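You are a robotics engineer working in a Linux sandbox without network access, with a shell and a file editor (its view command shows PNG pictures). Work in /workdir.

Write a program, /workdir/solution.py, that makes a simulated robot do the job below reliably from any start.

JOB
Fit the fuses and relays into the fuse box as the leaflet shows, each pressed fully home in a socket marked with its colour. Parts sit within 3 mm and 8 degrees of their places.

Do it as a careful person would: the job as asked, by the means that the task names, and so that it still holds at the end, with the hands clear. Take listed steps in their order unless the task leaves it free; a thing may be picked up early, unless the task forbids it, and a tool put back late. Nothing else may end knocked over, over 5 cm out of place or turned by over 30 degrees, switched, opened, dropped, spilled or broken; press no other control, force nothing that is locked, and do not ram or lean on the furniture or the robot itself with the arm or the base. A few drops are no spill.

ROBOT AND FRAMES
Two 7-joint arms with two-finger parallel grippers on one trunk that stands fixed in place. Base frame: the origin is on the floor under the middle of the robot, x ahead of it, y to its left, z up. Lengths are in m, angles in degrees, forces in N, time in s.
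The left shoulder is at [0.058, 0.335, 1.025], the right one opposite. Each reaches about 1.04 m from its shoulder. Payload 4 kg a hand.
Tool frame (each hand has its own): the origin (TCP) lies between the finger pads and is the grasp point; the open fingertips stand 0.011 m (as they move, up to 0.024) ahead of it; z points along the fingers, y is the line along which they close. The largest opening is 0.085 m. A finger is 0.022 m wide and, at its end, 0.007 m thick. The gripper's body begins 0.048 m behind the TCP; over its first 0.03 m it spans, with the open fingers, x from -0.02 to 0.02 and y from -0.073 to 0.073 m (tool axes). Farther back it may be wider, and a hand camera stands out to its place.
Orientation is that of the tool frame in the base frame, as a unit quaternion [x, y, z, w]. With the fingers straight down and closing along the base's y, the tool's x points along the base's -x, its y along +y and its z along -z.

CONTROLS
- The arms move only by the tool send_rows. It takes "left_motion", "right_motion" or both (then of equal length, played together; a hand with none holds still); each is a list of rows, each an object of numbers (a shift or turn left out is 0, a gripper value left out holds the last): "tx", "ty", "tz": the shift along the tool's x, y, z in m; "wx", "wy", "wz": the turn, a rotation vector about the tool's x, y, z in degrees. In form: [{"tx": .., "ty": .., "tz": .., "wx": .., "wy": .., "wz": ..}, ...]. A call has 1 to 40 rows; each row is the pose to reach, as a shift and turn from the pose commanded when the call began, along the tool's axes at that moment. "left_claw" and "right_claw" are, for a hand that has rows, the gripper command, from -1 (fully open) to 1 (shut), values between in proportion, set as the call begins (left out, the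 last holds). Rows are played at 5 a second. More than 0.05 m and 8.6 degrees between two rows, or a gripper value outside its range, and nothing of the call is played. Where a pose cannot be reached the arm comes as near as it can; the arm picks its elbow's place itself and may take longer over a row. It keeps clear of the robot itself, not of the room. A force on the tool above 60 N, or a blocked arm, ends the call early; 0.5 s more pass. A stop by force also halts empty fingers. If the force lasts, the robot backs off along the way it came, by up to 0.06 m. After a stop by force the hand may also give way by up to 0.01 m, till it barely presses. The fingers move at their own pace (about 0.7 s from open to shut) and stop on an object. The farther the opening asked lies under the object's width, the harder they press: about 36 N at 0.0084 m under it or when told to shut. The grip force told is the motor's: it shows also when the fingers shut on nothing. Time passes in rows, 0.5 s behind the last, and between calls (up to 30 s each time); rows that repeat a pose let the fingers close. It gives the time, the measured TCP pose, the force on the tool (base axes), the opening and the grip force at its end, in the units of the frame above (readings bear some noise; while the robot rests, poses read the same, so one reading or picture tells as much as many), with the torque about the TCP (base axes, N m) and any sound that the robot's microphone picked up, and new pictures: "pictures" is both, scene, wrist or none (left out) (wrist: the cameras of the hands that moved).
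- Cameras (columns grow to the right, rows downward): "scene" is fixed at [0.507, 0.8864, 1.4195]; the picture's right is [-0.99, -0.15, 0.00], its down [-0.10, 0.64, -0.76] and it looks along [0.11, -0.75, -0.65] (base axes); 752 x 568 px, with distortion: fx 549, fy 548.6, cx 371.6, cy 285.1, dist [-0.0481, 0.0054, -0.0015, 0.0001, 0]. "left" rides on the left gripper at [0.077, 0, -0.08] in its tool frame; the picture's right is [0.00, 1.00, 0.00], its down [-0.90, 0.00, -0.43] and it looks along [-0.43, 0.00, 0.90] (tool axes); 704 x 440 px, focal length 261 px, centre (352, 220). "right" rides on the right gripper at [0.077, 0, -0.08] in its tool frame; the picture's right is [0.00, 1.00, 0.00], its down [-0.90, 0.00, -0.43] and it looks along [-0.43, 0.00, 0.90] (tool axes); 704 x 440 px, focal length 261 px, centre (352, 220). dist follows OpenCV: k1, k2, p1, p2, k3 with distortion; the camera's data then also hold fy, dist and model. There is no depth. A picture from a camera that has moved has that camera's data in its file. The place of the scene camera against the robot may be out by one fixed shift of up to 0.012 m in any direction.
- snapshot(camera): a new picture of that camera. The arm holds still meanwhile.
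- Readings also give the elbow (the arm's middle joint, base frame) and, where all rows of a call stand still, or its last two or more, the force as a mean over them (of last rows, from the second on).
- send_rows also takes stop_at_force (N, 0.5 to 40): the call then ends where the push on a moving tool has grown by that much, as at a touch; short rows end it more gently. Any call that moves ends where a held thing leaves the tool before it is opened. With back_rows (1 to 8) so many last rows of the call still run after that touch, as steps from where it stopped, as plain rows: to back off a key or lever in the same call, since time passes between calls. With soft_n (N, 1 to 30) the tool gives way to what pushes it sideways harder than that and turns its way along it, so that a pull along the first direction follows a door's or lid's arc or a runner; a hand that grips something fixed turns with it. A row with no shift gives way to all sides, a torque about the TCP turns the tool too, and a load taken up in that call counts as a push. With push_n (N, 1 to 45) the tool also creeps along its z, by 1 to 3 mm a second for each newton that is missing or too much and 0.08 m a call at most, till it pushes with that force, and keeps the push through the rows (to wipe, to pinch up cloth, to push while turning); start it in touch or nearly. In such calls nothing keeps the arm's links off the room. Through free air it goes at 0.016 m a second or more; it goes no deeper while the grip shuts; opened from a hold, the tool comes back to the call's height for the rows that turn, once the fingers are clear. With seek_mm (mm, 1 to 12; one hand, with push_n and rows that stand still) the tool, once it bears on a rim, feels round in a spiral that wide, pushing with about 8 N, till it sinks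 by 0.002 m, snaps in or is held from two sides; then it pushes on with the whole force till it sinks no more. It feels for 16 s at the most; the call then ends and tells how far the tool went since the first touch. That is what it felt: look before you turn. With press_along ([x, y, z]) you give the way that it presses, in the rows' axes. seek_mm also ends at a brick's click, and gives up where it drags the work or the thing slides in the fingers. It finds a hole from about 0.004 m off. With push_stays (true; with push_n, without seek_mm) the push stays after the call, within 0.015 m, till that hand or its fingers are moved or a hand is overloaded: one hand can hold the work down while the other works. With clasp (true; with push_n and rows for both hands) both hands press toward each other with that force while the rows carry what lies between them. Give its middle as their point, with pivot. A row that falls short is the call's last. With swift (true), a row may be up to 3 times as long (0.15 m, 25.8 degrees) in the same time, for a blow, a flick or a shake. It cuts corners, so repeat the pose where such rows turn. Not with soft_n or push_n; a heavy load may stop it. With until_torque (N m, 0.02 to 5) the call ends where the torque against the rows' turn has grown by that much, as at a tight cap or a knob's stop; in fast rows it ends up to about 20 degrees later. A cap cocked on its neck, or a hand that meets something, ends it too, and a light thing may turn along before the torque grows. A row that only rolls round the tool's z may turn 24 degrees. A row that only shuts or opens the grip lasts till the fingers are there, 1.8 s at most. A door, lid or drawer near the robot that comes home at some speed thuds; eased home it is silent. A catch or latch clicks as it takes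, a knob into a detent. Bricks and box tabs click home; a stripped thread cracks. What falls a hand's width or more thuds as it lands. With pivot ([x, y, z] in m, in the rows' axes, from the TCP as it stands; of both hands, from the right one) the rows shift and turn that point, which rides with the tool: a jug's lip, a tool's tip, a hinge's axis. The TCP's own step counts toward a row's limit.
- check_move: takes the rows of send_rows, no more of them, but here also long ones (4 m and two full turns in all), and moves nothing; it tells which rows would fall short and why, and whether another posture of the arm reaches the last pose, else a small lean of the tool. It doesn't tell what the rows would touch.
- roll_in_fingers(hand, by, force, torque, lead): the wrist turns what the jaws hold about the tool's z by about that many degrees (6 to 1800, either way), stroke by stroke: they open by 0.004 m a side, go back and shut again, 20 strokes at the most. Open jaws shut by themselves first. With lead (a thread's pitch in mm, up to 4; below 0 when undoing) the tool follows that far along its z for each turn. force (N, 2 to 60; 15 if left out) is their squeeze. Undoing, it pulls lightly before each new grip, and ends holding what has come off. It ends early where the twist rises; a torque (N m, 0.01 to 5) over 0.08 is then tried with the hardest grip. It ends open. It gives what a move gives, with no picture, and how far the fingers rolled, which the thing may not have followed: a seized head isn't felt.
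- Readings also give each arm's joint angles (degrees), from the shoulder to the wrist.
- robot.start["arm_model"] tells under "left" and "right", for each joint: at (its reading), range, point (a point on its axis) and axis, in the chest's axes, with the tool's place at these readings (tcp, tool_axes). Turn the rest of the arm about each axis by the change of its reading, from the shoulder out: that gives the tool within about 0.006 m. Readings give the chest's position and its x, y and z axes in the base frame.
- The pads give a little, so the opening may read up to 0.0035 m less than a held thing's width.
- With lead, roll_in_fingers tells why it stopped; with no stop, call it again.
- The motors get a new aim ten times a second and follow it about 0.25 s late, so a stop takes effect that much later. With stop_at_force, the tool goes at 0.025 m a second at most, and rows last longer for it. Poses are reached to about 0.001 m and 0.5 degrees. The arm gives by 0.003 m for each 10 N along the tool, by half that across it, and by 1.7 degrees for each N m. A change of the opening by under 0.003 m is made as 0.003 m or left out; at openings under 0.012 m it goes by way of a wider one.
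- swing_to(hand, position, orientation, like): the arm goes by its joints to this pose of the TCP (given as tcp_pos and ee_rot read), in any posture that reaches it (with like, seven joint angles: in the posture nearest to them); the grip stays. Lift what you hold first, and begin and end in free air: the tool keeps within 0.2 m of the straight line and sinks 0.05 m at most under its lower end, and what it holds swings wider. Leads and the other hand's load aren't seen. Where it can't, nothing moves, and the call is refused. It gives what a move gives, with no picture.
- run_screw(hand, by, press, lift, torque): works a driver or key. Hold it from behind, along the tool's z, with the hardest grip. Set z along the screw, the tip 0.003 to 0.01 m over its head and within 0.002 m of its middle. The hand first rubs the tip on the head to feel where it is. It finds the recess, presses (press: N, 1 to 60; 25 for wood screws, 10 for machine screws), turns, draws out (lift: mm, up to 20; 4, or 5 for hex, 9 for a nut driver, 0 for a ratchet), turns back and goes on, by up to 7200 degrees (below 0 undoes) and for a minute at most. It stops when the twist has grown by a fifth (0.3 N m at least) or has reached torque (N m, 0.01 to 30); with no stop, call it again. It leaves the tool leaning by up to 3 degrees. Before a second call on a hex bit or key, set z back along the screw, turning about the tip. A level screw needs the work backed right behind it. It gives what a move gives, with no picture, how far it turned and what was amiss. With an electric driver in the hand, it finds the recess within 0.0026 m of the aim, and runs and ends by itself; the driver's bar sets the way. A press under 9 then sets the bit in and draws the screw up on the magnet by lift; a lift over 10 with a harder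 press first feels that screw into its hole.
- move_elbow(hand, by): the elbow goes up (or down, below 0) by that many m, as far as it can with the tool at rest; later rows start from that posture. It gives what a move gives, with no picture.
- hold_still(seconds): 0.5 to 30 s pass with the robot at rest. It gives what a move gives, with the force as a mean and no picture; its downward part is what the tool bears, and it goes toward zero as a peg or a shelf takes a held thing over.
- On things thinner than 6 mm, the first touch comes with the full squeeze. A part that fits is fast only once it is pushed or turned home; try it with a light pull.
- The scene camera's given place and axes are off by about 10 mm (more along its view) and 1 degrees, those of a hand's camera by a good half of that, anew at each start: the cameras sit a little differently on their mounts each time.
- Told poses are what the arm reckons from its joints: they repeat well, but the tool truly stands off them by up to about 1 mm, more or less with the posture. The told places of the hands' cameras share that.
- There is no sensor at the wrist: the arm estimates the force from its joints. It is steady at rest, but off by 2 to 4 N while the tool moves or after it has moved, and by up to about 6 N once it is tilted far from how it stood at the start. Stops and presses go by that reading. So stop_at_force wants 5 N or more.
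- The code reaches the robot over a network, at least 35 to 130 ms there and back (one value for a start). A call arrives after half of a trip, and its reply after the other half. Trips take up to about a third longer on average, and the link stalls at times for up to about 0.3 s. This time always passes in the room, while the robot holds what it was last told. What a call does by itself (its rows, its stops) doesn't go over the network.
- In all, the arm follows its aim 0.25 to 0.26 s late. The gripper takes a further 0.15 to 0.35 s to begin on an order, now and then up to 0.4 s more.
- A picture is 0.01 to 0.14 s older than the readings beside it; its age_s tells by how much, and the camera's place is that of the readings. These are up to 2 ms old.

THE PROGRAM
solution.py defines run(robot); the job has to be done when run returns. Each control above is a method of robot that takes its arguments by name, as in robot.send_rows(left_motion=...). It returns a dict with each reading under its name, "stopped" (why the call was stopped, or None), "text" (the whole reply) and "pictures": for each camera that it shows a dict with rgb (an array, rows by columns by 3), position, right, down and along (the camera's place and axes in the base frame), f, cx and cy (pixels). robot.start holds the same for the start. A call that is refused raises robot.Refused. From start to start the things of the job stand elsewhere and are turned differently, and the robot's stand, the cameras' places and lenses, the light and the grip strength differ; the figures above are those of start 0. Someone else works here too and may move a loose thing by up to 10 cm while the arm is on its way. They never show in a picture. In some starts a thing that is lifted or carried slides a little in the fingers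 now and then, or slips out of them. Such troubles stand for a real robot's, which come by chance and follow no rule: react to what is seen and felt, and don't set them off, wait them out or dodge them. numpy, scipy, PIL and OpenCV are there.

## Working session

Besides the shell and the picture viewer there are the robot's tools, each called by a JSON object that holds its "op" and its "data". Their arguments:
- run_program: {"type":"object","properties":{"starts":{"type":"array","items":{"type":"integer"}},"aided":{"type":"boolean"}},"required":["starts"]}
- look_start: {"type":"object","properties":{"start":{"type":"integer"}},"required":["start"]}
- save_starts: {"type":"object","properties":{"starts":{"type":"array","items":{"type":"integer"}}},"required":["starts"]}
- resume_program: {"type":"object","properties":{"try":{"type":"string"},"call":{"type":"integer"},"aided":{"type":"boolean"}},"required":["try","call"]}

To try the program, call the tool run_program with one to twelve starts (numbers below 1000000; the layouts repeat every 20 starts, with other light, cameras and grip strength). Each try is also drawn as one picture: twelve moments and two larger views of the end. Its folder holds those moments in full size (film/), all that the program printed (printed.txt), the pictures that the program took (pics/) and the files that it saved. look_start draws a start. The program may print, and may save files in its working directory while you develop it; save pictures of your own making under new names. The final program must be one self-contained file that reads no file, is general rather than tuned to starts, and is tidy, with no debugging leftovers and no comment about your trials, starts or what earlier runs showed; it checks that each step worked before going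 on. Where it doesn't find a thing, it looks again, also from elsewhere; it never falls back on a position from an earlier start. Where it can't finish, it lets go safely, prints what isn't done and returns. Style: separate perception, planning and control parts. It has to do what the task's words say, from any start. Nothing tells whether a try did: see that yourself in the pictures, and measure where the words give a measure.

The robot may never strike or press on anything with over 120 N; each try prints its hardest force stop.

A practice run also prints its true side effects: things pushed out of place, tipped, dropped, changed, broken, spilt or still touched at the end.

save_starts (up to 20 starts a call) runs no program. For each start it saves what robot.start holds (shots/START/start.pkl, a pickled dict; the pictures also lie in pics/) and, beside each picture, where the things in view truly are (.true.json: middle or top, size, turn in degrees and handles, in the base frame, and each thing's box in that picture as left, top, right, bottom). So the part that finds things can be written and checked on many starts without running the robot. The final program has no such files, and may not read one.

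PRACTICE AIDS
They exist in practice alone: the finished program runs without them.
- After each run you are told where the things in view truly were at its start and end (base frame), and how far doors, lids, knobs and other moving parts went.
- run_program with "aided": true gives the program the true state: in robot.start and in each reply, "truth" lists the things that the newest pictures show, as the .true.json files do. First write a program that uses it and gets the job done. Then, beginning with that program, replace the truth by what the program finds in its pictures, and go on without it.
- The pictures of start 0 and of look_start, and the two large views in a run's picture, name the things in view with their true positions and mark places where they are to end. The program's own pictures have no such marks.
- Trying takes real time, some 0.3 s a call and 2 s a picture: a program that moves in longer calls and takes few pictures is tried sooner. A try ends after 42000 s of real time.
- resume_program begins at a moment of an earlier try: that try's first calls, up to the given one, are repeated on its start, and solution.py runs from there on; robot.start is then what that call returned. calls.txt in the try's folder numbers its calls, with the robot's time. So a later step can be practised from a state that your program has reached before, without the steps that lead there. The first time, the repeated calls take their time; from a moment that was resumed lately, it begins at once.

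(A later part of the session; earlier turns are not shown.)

```bash
cd /workdir && wc -l dev/src/*.py && cat dev/src/a_model.py
```

```text
  297 dev/src/a_model.py
  217 dev/src/b_box.py
  327 dev/src/c_parts.py
  222 dev/src/d_kin.py
  222 dev/src/e_plan.py
  130 dev/src/f_arm.py
   81 dev/src/g_job.py
 1496 total
"""Fit the fuses and relays into the fuse box, in the leaflet's order.

Each part is found with the hand cameras, taken by its edges with the hand held low, stood on its
blades, aimed at its socket while the other hand's camera watches, and pushed until it snaps home.
A part that cannot be taken that way where it lies is first laid down on a free spot of the tray.

The file has four parts: models, perception, planning and control.
"""
import itertools
from dataclasses import dataclass
from functools import cached_property, lru_cache

import cv2
import numpy as np
from scipy.optimize import least_squares, linear_sum_assignment
from scipy.spatial.transform import Rotation

# ======================================================================================
# Models: poses, parts, the box on its tray, the gripper
# ======================================================================================

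MM = 0.001
UP = np.array([0.0, 0.0, 1.0])
HANDS = {"left": 1, "right": -1}
NO_POINTS = np.empty((0, 3))


def unit(v):
    v = np.asarray(v, float)
    return v / np.maximum(np.linalg.norm(v, axis=-1, keepdims=True), 1e-12)


def turn(rotvec):
    """Rotation matrices of rotation vectors (radians), of any leading shape."""
    rotvec = np.asarray(rotvec, float)
    return Rotation.from_rotvec(rotvec.reshape(-1, 3)).as_matrix().reshape(rotvec.shape[:-1] + (3, 3))


def turn_of(rot):
    """Rotation vectors (radians) of rotation matrices."""
    return Rotation.from_matrix(rot.reshape(-1, 3, 3)).as_rotvec().reshape(rot.shape[:-1])


def about(axis, degrees):
    return turn(np.radians(degrees)[..., None] * np.asarray(axis, float))


def pose(rot=np.eye(3), place=(0, 0, 0)):
    """4 x 4 poses from rotations and places, broadcast against each other."""
    rot, place = np.asarray(rot, float), np.asarray(place, float)
    out = np.zeros(np.broadcast_shapes(rot.shape[:-2], place.shape[:-1]) + (4, 4))
    out[..., :3, :3], out[..., :3, 3], out[..., 3, 3] = rot, place, 1
    return out


def inverse(frame):
    rot = np.swapaxes(frame[..., :3, :3], -1, -2)
    return pose(rot, -(rot @ frame[..., :3, 3:])[..., 0])


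def apply(frame, points):
    """Points (n x 3) carried by one pose or by each of many."""
    return points @ np.swapaxes(frame[..., :3, :3], -1, -2) + frame[..., None, :3, 3]


def shifted(frame, by):
    return pose(frame[..., :3, :3], frame[..., :3, 3] + by)


def gap_between(a, b):
    """Distance (m) and angle (degrees) between two poses."""
    return (np.linalg.norm(a[:3, 3] - b[:3, 3]),
            np.degrees(np.linalg.norm(turn_of(a[:3, :3].T @ b[:3, :3]))))


def tool_axes(heading, tilt, camera_up=True):
    """Tool leaning from straight down by tilt toward heading (degrees), its camera above or below."""
    down = np.diag([1.0, -1.0, -1.0]) if camera_up else np.diag([-1.0, 1.0, -1.0])
    return about(UP, heading) @ about([0, -1, 0], tilt) @ down


@dataclass(frozen=True)
class Block:
    """A cuboid along the axes of its frame."""
    low: tuple
    high: tuple

    @classmethod
    def mm(cls, xs, ys, zs):
        spans = np.sort(np.array([xs, ys, zs], float)) * MM
        return cls(tuple(spans[:, 0]), tuple(spans[:, 1]))

    @property
    def corners(self):
        return np.array(list(itertools.product(*zip(self.low, self.high))))

    def holds(self, points, margin=0.0):
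        return ((points > np.subtract(self.low, margin)) & (points < np.add(self.high, margin))).all(-1)


@dataclass
class Taper:
    """A solid between two rectangles, with its corners in the order of a block's."""
    corners: np.ndarray

    @classmethod
    def mm(cls, *ends):
        """Each end: half the width along x, the span along y, and z."""
        return cls(MM * np.array([[side * ends[k][0], ends[k][1][j], ends[k][2]]
                                  for side in (-1, 1) for j in (0, 1) for k in (0, 1)]))


def skin(solids, step):
    """Points on the surfaces of blocks and tapers, about step apart."""
    clouds = []
    for solid in solids:
        corners = solid.corners.reshape(2, 2, 2, 3)
        counts = [int(np.linalg.norm(np.diff(corners, axis=a), axis=-1).max() / step) + 2 for a in range(3)]
        shares = np.stack(np.meshgrid(*(np.linspace(0, 1, count) for count in counts)), -1).reshape(-1, 3)
        shares = shares[((shares == 0) | (shares == 1)).any(1)]
        clouds.append(np.einsum("ni,nj,nk,ijkc->nc", *np.stack([1 - shares.T, shares.T], -1), corners))
    return np.vstack(clouds)


@dataclass(frozen=True)
class Kind:
    """A sort of part. Its frame: origin in the middle of the body, x toward the blades, y across them."""
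    name: str
    body: Block
    blades: tuple
    nubs: tuple
    collar: tuple
    turns: int

    @property
    def half(self):
        return np.array(self.body.high)

    @property
    def tip(self):
        return self.blades[0].high[0]

    @property
    def plug(self):
        """The cuboid round all the blades."""
        corners = np.vstack([b.corners for b in self.blades])
        return Block(tuple(corners.min(0)), tuple(corners.max(0)))

    @property
    def symmetries(self):
        return pose(about([1, 0, 0], np.arange(self.turns) * 360.0 / self.turns))


def fuse_kind(name, half, tip, blade_span, nub_tip, collar):
    x, y, z = half
    return Kind(name, Block.mm((-x, x), (-y, y), (-z, z)),
                tuple(Block.mm((x, tip), np.multiply(s, blade_span), (-0.4, 0.4)) for s in (1, -1)),
                (Block.mm((x, nub_tip), (-blade_span[0], blade_span[0]), (-0.8, 0.8)),),
                tuple(np.multiply(collar, MM)), 2)


SMALL = fuse_kind("fuse", (6.15, 9.5, 2.5), 12.85, (2.1, 7.4), 11.5, (10.5, 4.4, 7.7))
LARGE = fuse_kind("large fuse", (10.7, 14.1, 4.5), 23.4, (3.7, 11.8), 21.0, (15.4, 5.8, 13.4))
RELAY = Kind("relay", Block.mm((-13.1, 13.1), (-13.9, 13.9), (-13.9, 13.9)),
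             tuple(Block.mm((13.1, 24.6), *spans) for s in (1, -1)
                   for spans in (((-3.2, 3.2), (7.1 * s, 8.3 * s)), ((7.1 * s, 8.3 * s), (-3.2, 3.2)))),
             (), (14.55 * MM, 14.55 * MM, 12.5 * MM), 4)
KINDS = (RELAY, LARGE, SMALL)


@dataclass(eq=False)
class Socket:
    """A socket in the box frame: origin in the middle of the box's top, x away from the robot, z up."""
    kind: Kind
    colour: str
    place: tuple
    label: tuple
    step: int
    filled: bool = False

    def __str__(self):
        return f"{self.colour} {self.kind.name} (step {self.step})"

    @property
    def seat(self):
        """Pose of a part that is home."""
        blades_down = np.array([[0, 1, 0], [0, 0, -1], [-1, 0, 0]])
        return pose(blades_down, [*self.place, self.kind.collar[2] + self.kind.half[0]])

    @property
    def collar(self):
        (x, y), (hx, hy, top) = self.place, self.kind.collar
        return Block((x - hx, y - hy, 0.0), (x + hx, y + hy, top))

    @property
    def part_block(self):
        """The body of a part that is home."""
        corners = apply(self.seat, self.kind.body.corners)
        return Block(tuple(corners.min(0)), tuple(corners.max(0)))

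    @property
    def bright_blocks(self):
        """The label, and the fitted part or else the mouth with its contacts."""
        (x, y, hx, hy), collar = self.label, self.collar
        mouth = Block((*collar.low[:2], collar.high[2]), collar.high)
        return [Block((x - hx, y - hy, 0.0), (x + hx, y + hy, 0.0)), self.part_block if self.filled else mouth]


def box_blocks(sockets):
    """What stands on the box."""
    return [socket.collar for socket in sockets] + [socket.part_block for socket in sockets if socket.filled]


def leaflet_sockets():
    """The sockets in the leaflet's order, each with its label (middle and half sizes)."""
    rows = [(RELAY, colour, (53.8, y), (33.0, y, hx, hy), 2)
            for colour, y, hx, hy in (("purple", -90, 3.9, 12.0), ("yellow", -30, 4.85, 10.1),
                                      ("green", 30, 4.3, 9.9), ("grey", 90, 4.7, 12.15))]
    rows += [(LARGE, colour, (x, y), (x - 6.05, y + 15.05 * side, 4.75, 7.77), 3)
             for colour, x, y, side in (("red", 1.9, -56.2, 1), ("orange", -48.1, -56.2, 1),
                                        ("orange", 1.9, -86.2, -1), ("blue", -48.1, -86.2, -1))]
    for step, x, colours in ((4, -4.3, "yellow tan green red blue"), (5, -50.4, "green yellow tan blue red")):
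        for y, colour in zip(-4.15 + 26.07 * np.arange(5), colours.split()):
            rows.append((SMALL, colour, (x, y), (x - 18.1, y, 4.77, 5.53 if colour == "tan" else 7.8), step))
    return [Socket(kind, colour, tuple(np.multiply(place, MM)), tuple(np.multiply(label, MM)), step)
            for kind, colour, place, label, step in rows]


@dataclass(eq=False)
class Part:
    """A loose part: its pose in the box frame, how well it was seen, and its paint."""
    kind: Kind
    frame: np.ndarray
    quality: float
    paint: complex
    colour: str = ""
    failures: int = 0

    def __str__(self):
        return f"{self.colour} {self.kind.name}"

    @property
    def place(self):
        return self.frame[:3, 3]

    def overlaps(self, other):
        """Whether the two could not both be where they were seen."""
        for a, b in ((self, other), (other, self)):
            core = np.vstack([0.55 * a.kind.body.corners, np.zeros(3)])
            points = apply(inverse(b.frame) @ a.frame, core)
            if b.kind.body.holds(points).any() or b.kind.plug.holds(points, 2 * MM)[-1]:
                return True
        return False


TABLE_Z, FLOOR_Z = -44 * MM, -39 * MM
TRAY = Block.mm((-159, 180.5), (-419, 419), (-44, -39))
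RIMS = [Block.mm(xs, ys, (-44, -31)) for xs, ys in (((-159, -155.6), (-419, 419)), ((177, 180.5), (-419, 419)),
                                                    ((-159, 180.5), (415.8, 419)), ((-159, 180.5), (-419, -415.8)))]
RAILS = ([Block.mm((x - 2.7, x + 2.7), (184.6, 364.7), (-39, -30)) for x in (40.3, 31.9, -19.6, -28.1, -79.6, -88.2)]
         + [Block.mm((x - 2.7, x + 2.7), (-385, -180), (-39, z))
            for x, z in ((14.7, -25.8), (-10, -25.8), (-72.4, -24.6), (-82.9, -24.6))])
PLATE = Block.mm((-94, 98), (-140, 140), (-39, -31))
HOUSING = Block.mm((-80, 84), (-121.5, 121.5), (-34, 0))
FITTINGS = ([Block.mm((x - 5, x + 5), (y - 5, y + 5), (-34, -28)) for x in (-53, 57) for y in (-130, 130)]
            + [Block.mm((82, 103), (y - 12, y + 12), (-34, -8)) for y in (-60, 60)])
BEHIND_BOX = Block.mm((84, 200), (-165, 165), (-44, 60))
WORK_AREA = Block.mm((-215, 200), (-680, 680), (-44, 60))

FULL_OPENING = 0.0853
CAMERA_IN_TOOL = pose(np.array([[0, 1, 0], [-0.903, 0, -0.4296], [-0.4296, 0, 0.903]]).T, [0.077, 0, -0.08])
HAND_BODY = [Block.mm((-20, 20), (-40, 40), (-95, -55)), Block.mm((-37, 37), (-22, 22), (-230, -92)),
             Block.mm((-24, 24), (-38, 38), (-230, -92)), Block.mm((-53, -30), (-21, 21), (-119, -80)),
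             Block.mm((56, 89), (-21, 21), (-113, -80)), Block.mm((37, 73), (-46, 46), (-180, -120)),
             Block.mm((-44, 44), (-44, 44), (-350, -230))]


def fingertip_z(opening):
    """How far the fingertips stand ahead of the TCP; the fingers swing on links."""
    return np.sqrt(0.0575 ** 2 - (0.037 - (FULL_OPENING - opening) / 2) ** 2) - 0.033


def finger_solids(opening):
    """The pads with their backs, and the links that carry them."""
    y, z, shut = opening / 2 / MM, fingertip_z(opening) / MM, 1 - opening / FULL_OPENING
    knee_y, knee_z = 62.1 - 6.7 * shut ** 2, 24 * shut - 87.6
    pads, links = [], []
    for s in (1, -1):
        def span(inner, outer):
            return s * inner, s * outer
        pads += [Block.mm((-11, 11), span(y, y + 7), (z - 37.5, z)),
                 Block.mm((-7.5, 7.5), span(y + 7, y + 12.5), (z - 42, z - 5))]
        links += [Taper.mm((13.5, span(y + 7, y + 14), z - 37), (13.5, span(y + 7, y + 31), z - 46)),
                  Taper.mm((13.5, span(y + 13, y + 31), z - 46), (13.5, span(knee_y - 7, knee_y + 8), knee_z)),
                  Taper.mm((17, span(y, y + 13), z - 39), (19.5, span(7, 24), -83)),
                  Block.mm((-14, 14), span(25, knee_y + 7), (-94, knee_z + 6))]
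    return pads, links
```

```bash
cd /workdir && cat dev/src/b_box.py
```

```text
# ======================================================================================
# Perception: pictures, the box, the cameras' mounts
# ======================================================================================

def nudged(frame, by):
    """The frame moved by a shift and a turn (six numbers) along its own axes."""
    return frame @ pose(turn(by[..., 3:]), by[..., :3])


def sample(image, pixels):
    """The image's values at pixel places of any leading shape."""
    flat = np.asarray(pixels, np.float32).reshape(-1, 2)
    grid = np.pad(flat, ((0, -len(flat) % 512 + 512), (0, 0))).reshape(-1, 512, 2)
    values = cv2.remap(image, grid, None, cv2.INTER_LINEAR, borderMode=cv2.BORDER_REPLICATE)
    return values.reshape((-1,) + image.shape[2:])[:len(flat)].reshape(pixels.shape[:-1] + image.shape[2:])


class View:
    """A hand camera's picture. camera is its pose in the box frame; free marks what the robot does not hide."""

    def __init__(self, picture, camera):
        self.camera, self.focal = camera, picture["f"]
        self.centre = np.array([picture["cx"], picture["cy"]]) - 0.5
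        self.rgb = picture["rgb"]
        self.colour = cv2.GaussianBlur(self.rgb.astype(np.float32), (0, 0), 0.6)
        self.light = self.colour.max(2)
        self.free = np.pad(np.ones(np.subtract(self.light.shape, 6), np.float32), 3)

    @cached_property
    def grain(self):
        """The direction of the colour edges near each pixel, as a vector at twice their angle."""
        dx, dy = (cv2.Sobel(self.colour, cv2.CV_32F, *order, scale=1 / 8) for order in ((1, 0), (0, 1)))
        doubled = np.stack([(dx * dx - dy * dy).sum(2), 2 * (dx * dy).sum(2)], -1)
        return cv2.GaussianBlur(doubled / ((dx * dx + dy * dy).sum(2)[..., None] + 12 ** 2), (0, 0), 1.2)

    @cached_property
    def white(self):
        """The colour cast, taken from the grey tray."""
        spots = np.array(list(itertools.product(np.linspace(-0.14, 0.16, 16), np.linspace(-0.4, 0.4, 41), [FLOOR_Z])))
        values = sample(self.colour, self.project(spots[self.sees(spots)]))
        values = values[(values.min(1) > 50) & (values.max(1) < 235)]
        return np.median(values / values.mean(1, keepdims=True), 0) if len(values) > 10 else np.ones(3)

    def project(self, points, camera=None):
        """Pixel places of points; those behind the camera land far outside the picture."""
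        camera = self.camera if camera is None else camera
        local = (points - camera[:3, 3]) @ camera[:3, :3]
        return local[..., :2] * self.focal / np.maximum(local[..., 2:], 1e-4) + self.centre

    def on_level(self, pixels, z):
        """The points at height z that the pixels show."""
        rays = np.concatenate([(pixels - self.centre) / self.focal, np.ones(np.shape(pixels)[:-1] + (1,))], -1)
        rays = rays @ self.camera[:3, :3].T
        return self.camera[:3, 3] + rays * (z - self.camera[2, 3]) / np.minimum(rays[..., 2:], -1e-6)

    def sees(self, points):
        return sample(self.free, self.project(points)) > 0.99

    def silhouette(self, blocks, frame=np.eye(4), margin=0):
        """The pixels that the blocks cover."""
        mask = np.zeros(self.light.shape, np.uint8)
        for block in blocks:
            corners = apply(frame, block.corners)
            if ((corners - self.camera[:3, 3]) @ self.camera[:3, 2]).min() > 0.002:
                cv2.fillConvexPoly(mask, cv2.convexHull(np.int32(self.project(corners) * 8)), 1, shift=3)
        return cv2.dilate(mask, np.ones((2 * margin + 1,) * 2, np.uint8)) > 0

    def hide(self, blocks, frame, margin):
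        self.free[self.silhouette(blocks, frame, margin)] = 0

    def hide_spheres(self, middles, radii):
        depths = (middles - self.camera[:3, 3]) @ self.camera[:3, 2]
        for pixel, depth, radius in zip(self.project(middles), depths, radii):
            if depth > radius:
                size = radius / depth * np.hypot(self.focal, np.linalg.norm(pixel - self.centre))
                cv2.circle(self.free, tuple(int(c) for c in pixel), int(size), 0, -1)


class Outline:
    """Points along straight edges of a model, each with a neighbour along the edge and one toward its dark side."""

    def __init__(self, edges, count):
        start, end, dark = (np.array(column, float) for column in zip(*edges))
        share = np.linspace(0.17, 0.83, count)[:, None, None]
        self.points = (start + share * (end - start)).reshape(-1, 3)
        self.ahead = self.points + 0.1 * MM * np.tile(unit(end - start), (count, 1))
        self.aside = self.points + 0.1 * MM * np.tile(dark, (count, 1))

    def find(self, view, camera, reach):
        """The edges as seen within reach (pixels) of where the camera pose (model frame) puts them."""
        pixels = view.project(self.points, camera)
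        along = unit(view.project(self.ahead, camera) - pixels)
        across = along[:, ::-1] * [-1, 1]
        across *= np.sign(((view.project(self.aside, camera) - pixels) * across).sum(1, keepdims=True))
        steps = np.arange(-reach - 0.75, reach + 0.8, 0.25)
        lines = pixels[:, None] + steps[:, None] * across[:, None]
        profile = np.mean([sample(view.light, lines + side * along[:, None]) for side in (-1, 0, 1)], 0)
        drop, steps = profile[:, :-6] - profile[:, 6:], steps[3:-3]
        offset, strength = peak(drop * np.exp(-0.5 * (steps / reach) ** 2), drop, steps)
        keep = strength > 12
        return Edges(view, self.points[keep], (pixels + offset[:, None] * across)[keep], across[keep])


def peak(ranking, values, steps):
    """Place (between steps) and height of the peak of values that ranks first, along the last axis."""
    index = np.clip(ranking.argmax(-1), 1, len(steps) - 2)
    before, top, after = (np.take_along_axis(values, index[..., None] + k, -1)[..., 0] for k in (-1, 0, 1))
    between = np.clip(0.5 * (before - after) / np.minimum(before - 2 * top + after, -1e-6), -1, 1)
    return steps[index] + between * (steps[1] - steps[0]), top


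@dataclass
class Edges:
    """Model points with the pixel lines on which they were seen."""
    view: View
    points: np.ndarray
    pixels: np.ndarray
    across: np.ndarray

    def misses(self, camera):
        return ((self.view.project(self.points, camera) - self.pixels) * self.across).sum(1)

    def only(self, keep):
        return Edges(self.view, self.points[keep], self.pixels[keep], self.across[keep])


def label_edges(socket):
    x, y, hx, hy = socket.label
    return ([((x + s * hx, y - hy, 0), (x + s * hx, y + hy, 0), (s, 0, 0)) for s in (1, -1)]
            + [((x - hx, y + s * hy, 0), (x + hx, y + s * hy, 0), (0, s, 0)) for s in (1, -1)])


LABELS = Outline([edge for socket in leaflet_sockets() for edge in label_edges(socket)], 4)


def pad_outline(opening):
    """The edges of the finger pads that stand dark against whatever the hand's camera looks at."""
    y, z, x = opening / 2, fingertip_z(opening), 11 * MM
    return Outline([edge for s in (1, -1) for edge in (((x, s * y, z), (-x, s * y, z), (0, s, 0)),
                                                       ((-x, s * y, z), (-x, s * y, z - 0.03), (1, 0, 0)))], 8)


def in_line_of_sight(eye, points, blocks):
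    """Which points no block hides from the eye."""
    low, high = (np.array(side)[:, None] for side in zip(*((b.low, b.high) for b in blocks)))
    ray = points - eye
    ends = np.stack([low - eye, high - eye]) / np.where(np.abs(ray) < 1e-9, 1e-9, ray)
    enter, leave = ends.min(0).max(-1), ends.max(0).min(-1)
    return ~((enter < leave) & (enter < 0.999) & (leave > 0)).any(0)


def search_box(view, heights, yaws):
    """The pose (in the view's frame) at which the pattern of labels matches best, and how well."""
    cell, half = 2 * MM, np.array([0.078, 0.116])
    pattern = np.zeros(np.int32(2 * half / cell * 4), np.float32)
    for socket in leaflet_sockets():
        middle, size = np.split(np.array(socket.label), 2)
        (x0, y0), (x1, y1) = np.int32(np.round((half + [middle - size, middle + size]) / cell * 4))
        pattern[x0:x1, y0:y1] = 1
    pattern = cv2.GaussianBlur(cv2.resize(pattern, None, fx=0.25, fy=0.25, interpolation=cv2.INTER_AREA), (0, 0), 0.8)
    middle = view.on_level(view.centre, 0.0)
    xs, ys = np.arange(-0.25, 0.25, cell), np.arange(-0.36, 0.36, cell)
    grid = np.stack(np.meshgrid(xs, ys, [0.0], indexing="ij"), -1)[:, :, 0]
    best = (-1.0, None)
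    for z, yaw in itertools.product(heights, yaws):
        plane = pose(about(UP, yaw), middle + z * UP)
        flat = sample(view.light, view.project(grid, inverse(plane) @ view.camera))
        flat = flat - cv2.GaussianBlur(flat, (0, 0), 6)
        _, score, _, (j, i) = cv2.minMaxLoc(cv2.matchTemplate(flat, pattern, cv2.TM_CCOEFF_NORMED))
        if score > best[0]:
            best = (score, plane @ pose(place=[*(np.array([xs[i], ys[j]]) + half - cell / 2), 0]))
    return best[1], best[0]


def fit_to_labels(view, blocks, reaches=(4, 2.5, 1.5), trust=2 * MM):
    """Sets the view's camera pose by the labels that it shows. Returns their edges, or None if too few match."""
    guess, move = view.camera, np.zeros(6)
    doubt = np.array([1, 1, 1, 3, 3, 3]) * trust
    shown = view.sees(LABELS.points) & in_line_of_sight(guess[:3, 3], LABELS.points, blocks)
    for reach in reaches:
        edges = LABELS.find(view, nudged(guess, move), reach)
        edges = edges.only(view.sees(edges.points) & in_line_of_sight(guess[:3, 3], edges.points, blocks))
        if len(edges.points) < 25:
            return None
        move = least_squares(lambda m: np.r_[edges.misses(nudged(guess, m)), 0.5 * m / doubt], move,
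                             loss="cauchy", f_scale=reach / 5, x_scale=doubt).x
    close = np.abs(edges.misses(nudged(guess, move))) < 0.7
    if close.sum() < max(25, 0.4 * shown.sum()):
        return None
    view.camera = nudged(guess, move)
    return edges.only(close)


def calibrate(sights, opening):
    """The camera's mount and the robot's base in the box frame, from (told tool pose, label edges) pairs.

    The finger pads, seen in the same pictures, pin the mount down once it is roughly known.
    """
    base = sights[0][1].view.camera @ inverse(sights[0][0] @ CAMERA_IN_TOOL)
    doubt = np.repeat([0.03, 0.02, 0.03, 0.02], 3)
    move, pads = np.zeros(12), []

    def frames(m):
        return nudged(CAMERA_IN_TOOL, m[:6]), nudged(np.eye(4), m[6:]) @ base

    def misses(m):
        mount, stand = frames(m)
        return np.concatenate([edges.misses(stand @ tool @ mount) for tool, edges in sights]
                              + [2 * edges.misses(mount) for edges in pads] + [m / doubt, stand[2, :2] / 0.0004])

    for reach in (6, 3, 2, None):
        move = least_squares(misses, move, loss="soft_l1", f_scale=0.5, x_scale=doubt).x
        if reach:
            pads = [pad_outline(opening).find(edges.view, frames(move)[0], reach) for _, edges in sights]
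    return (*frames(move), float(np.median(np.abs(misses(move)))))
```

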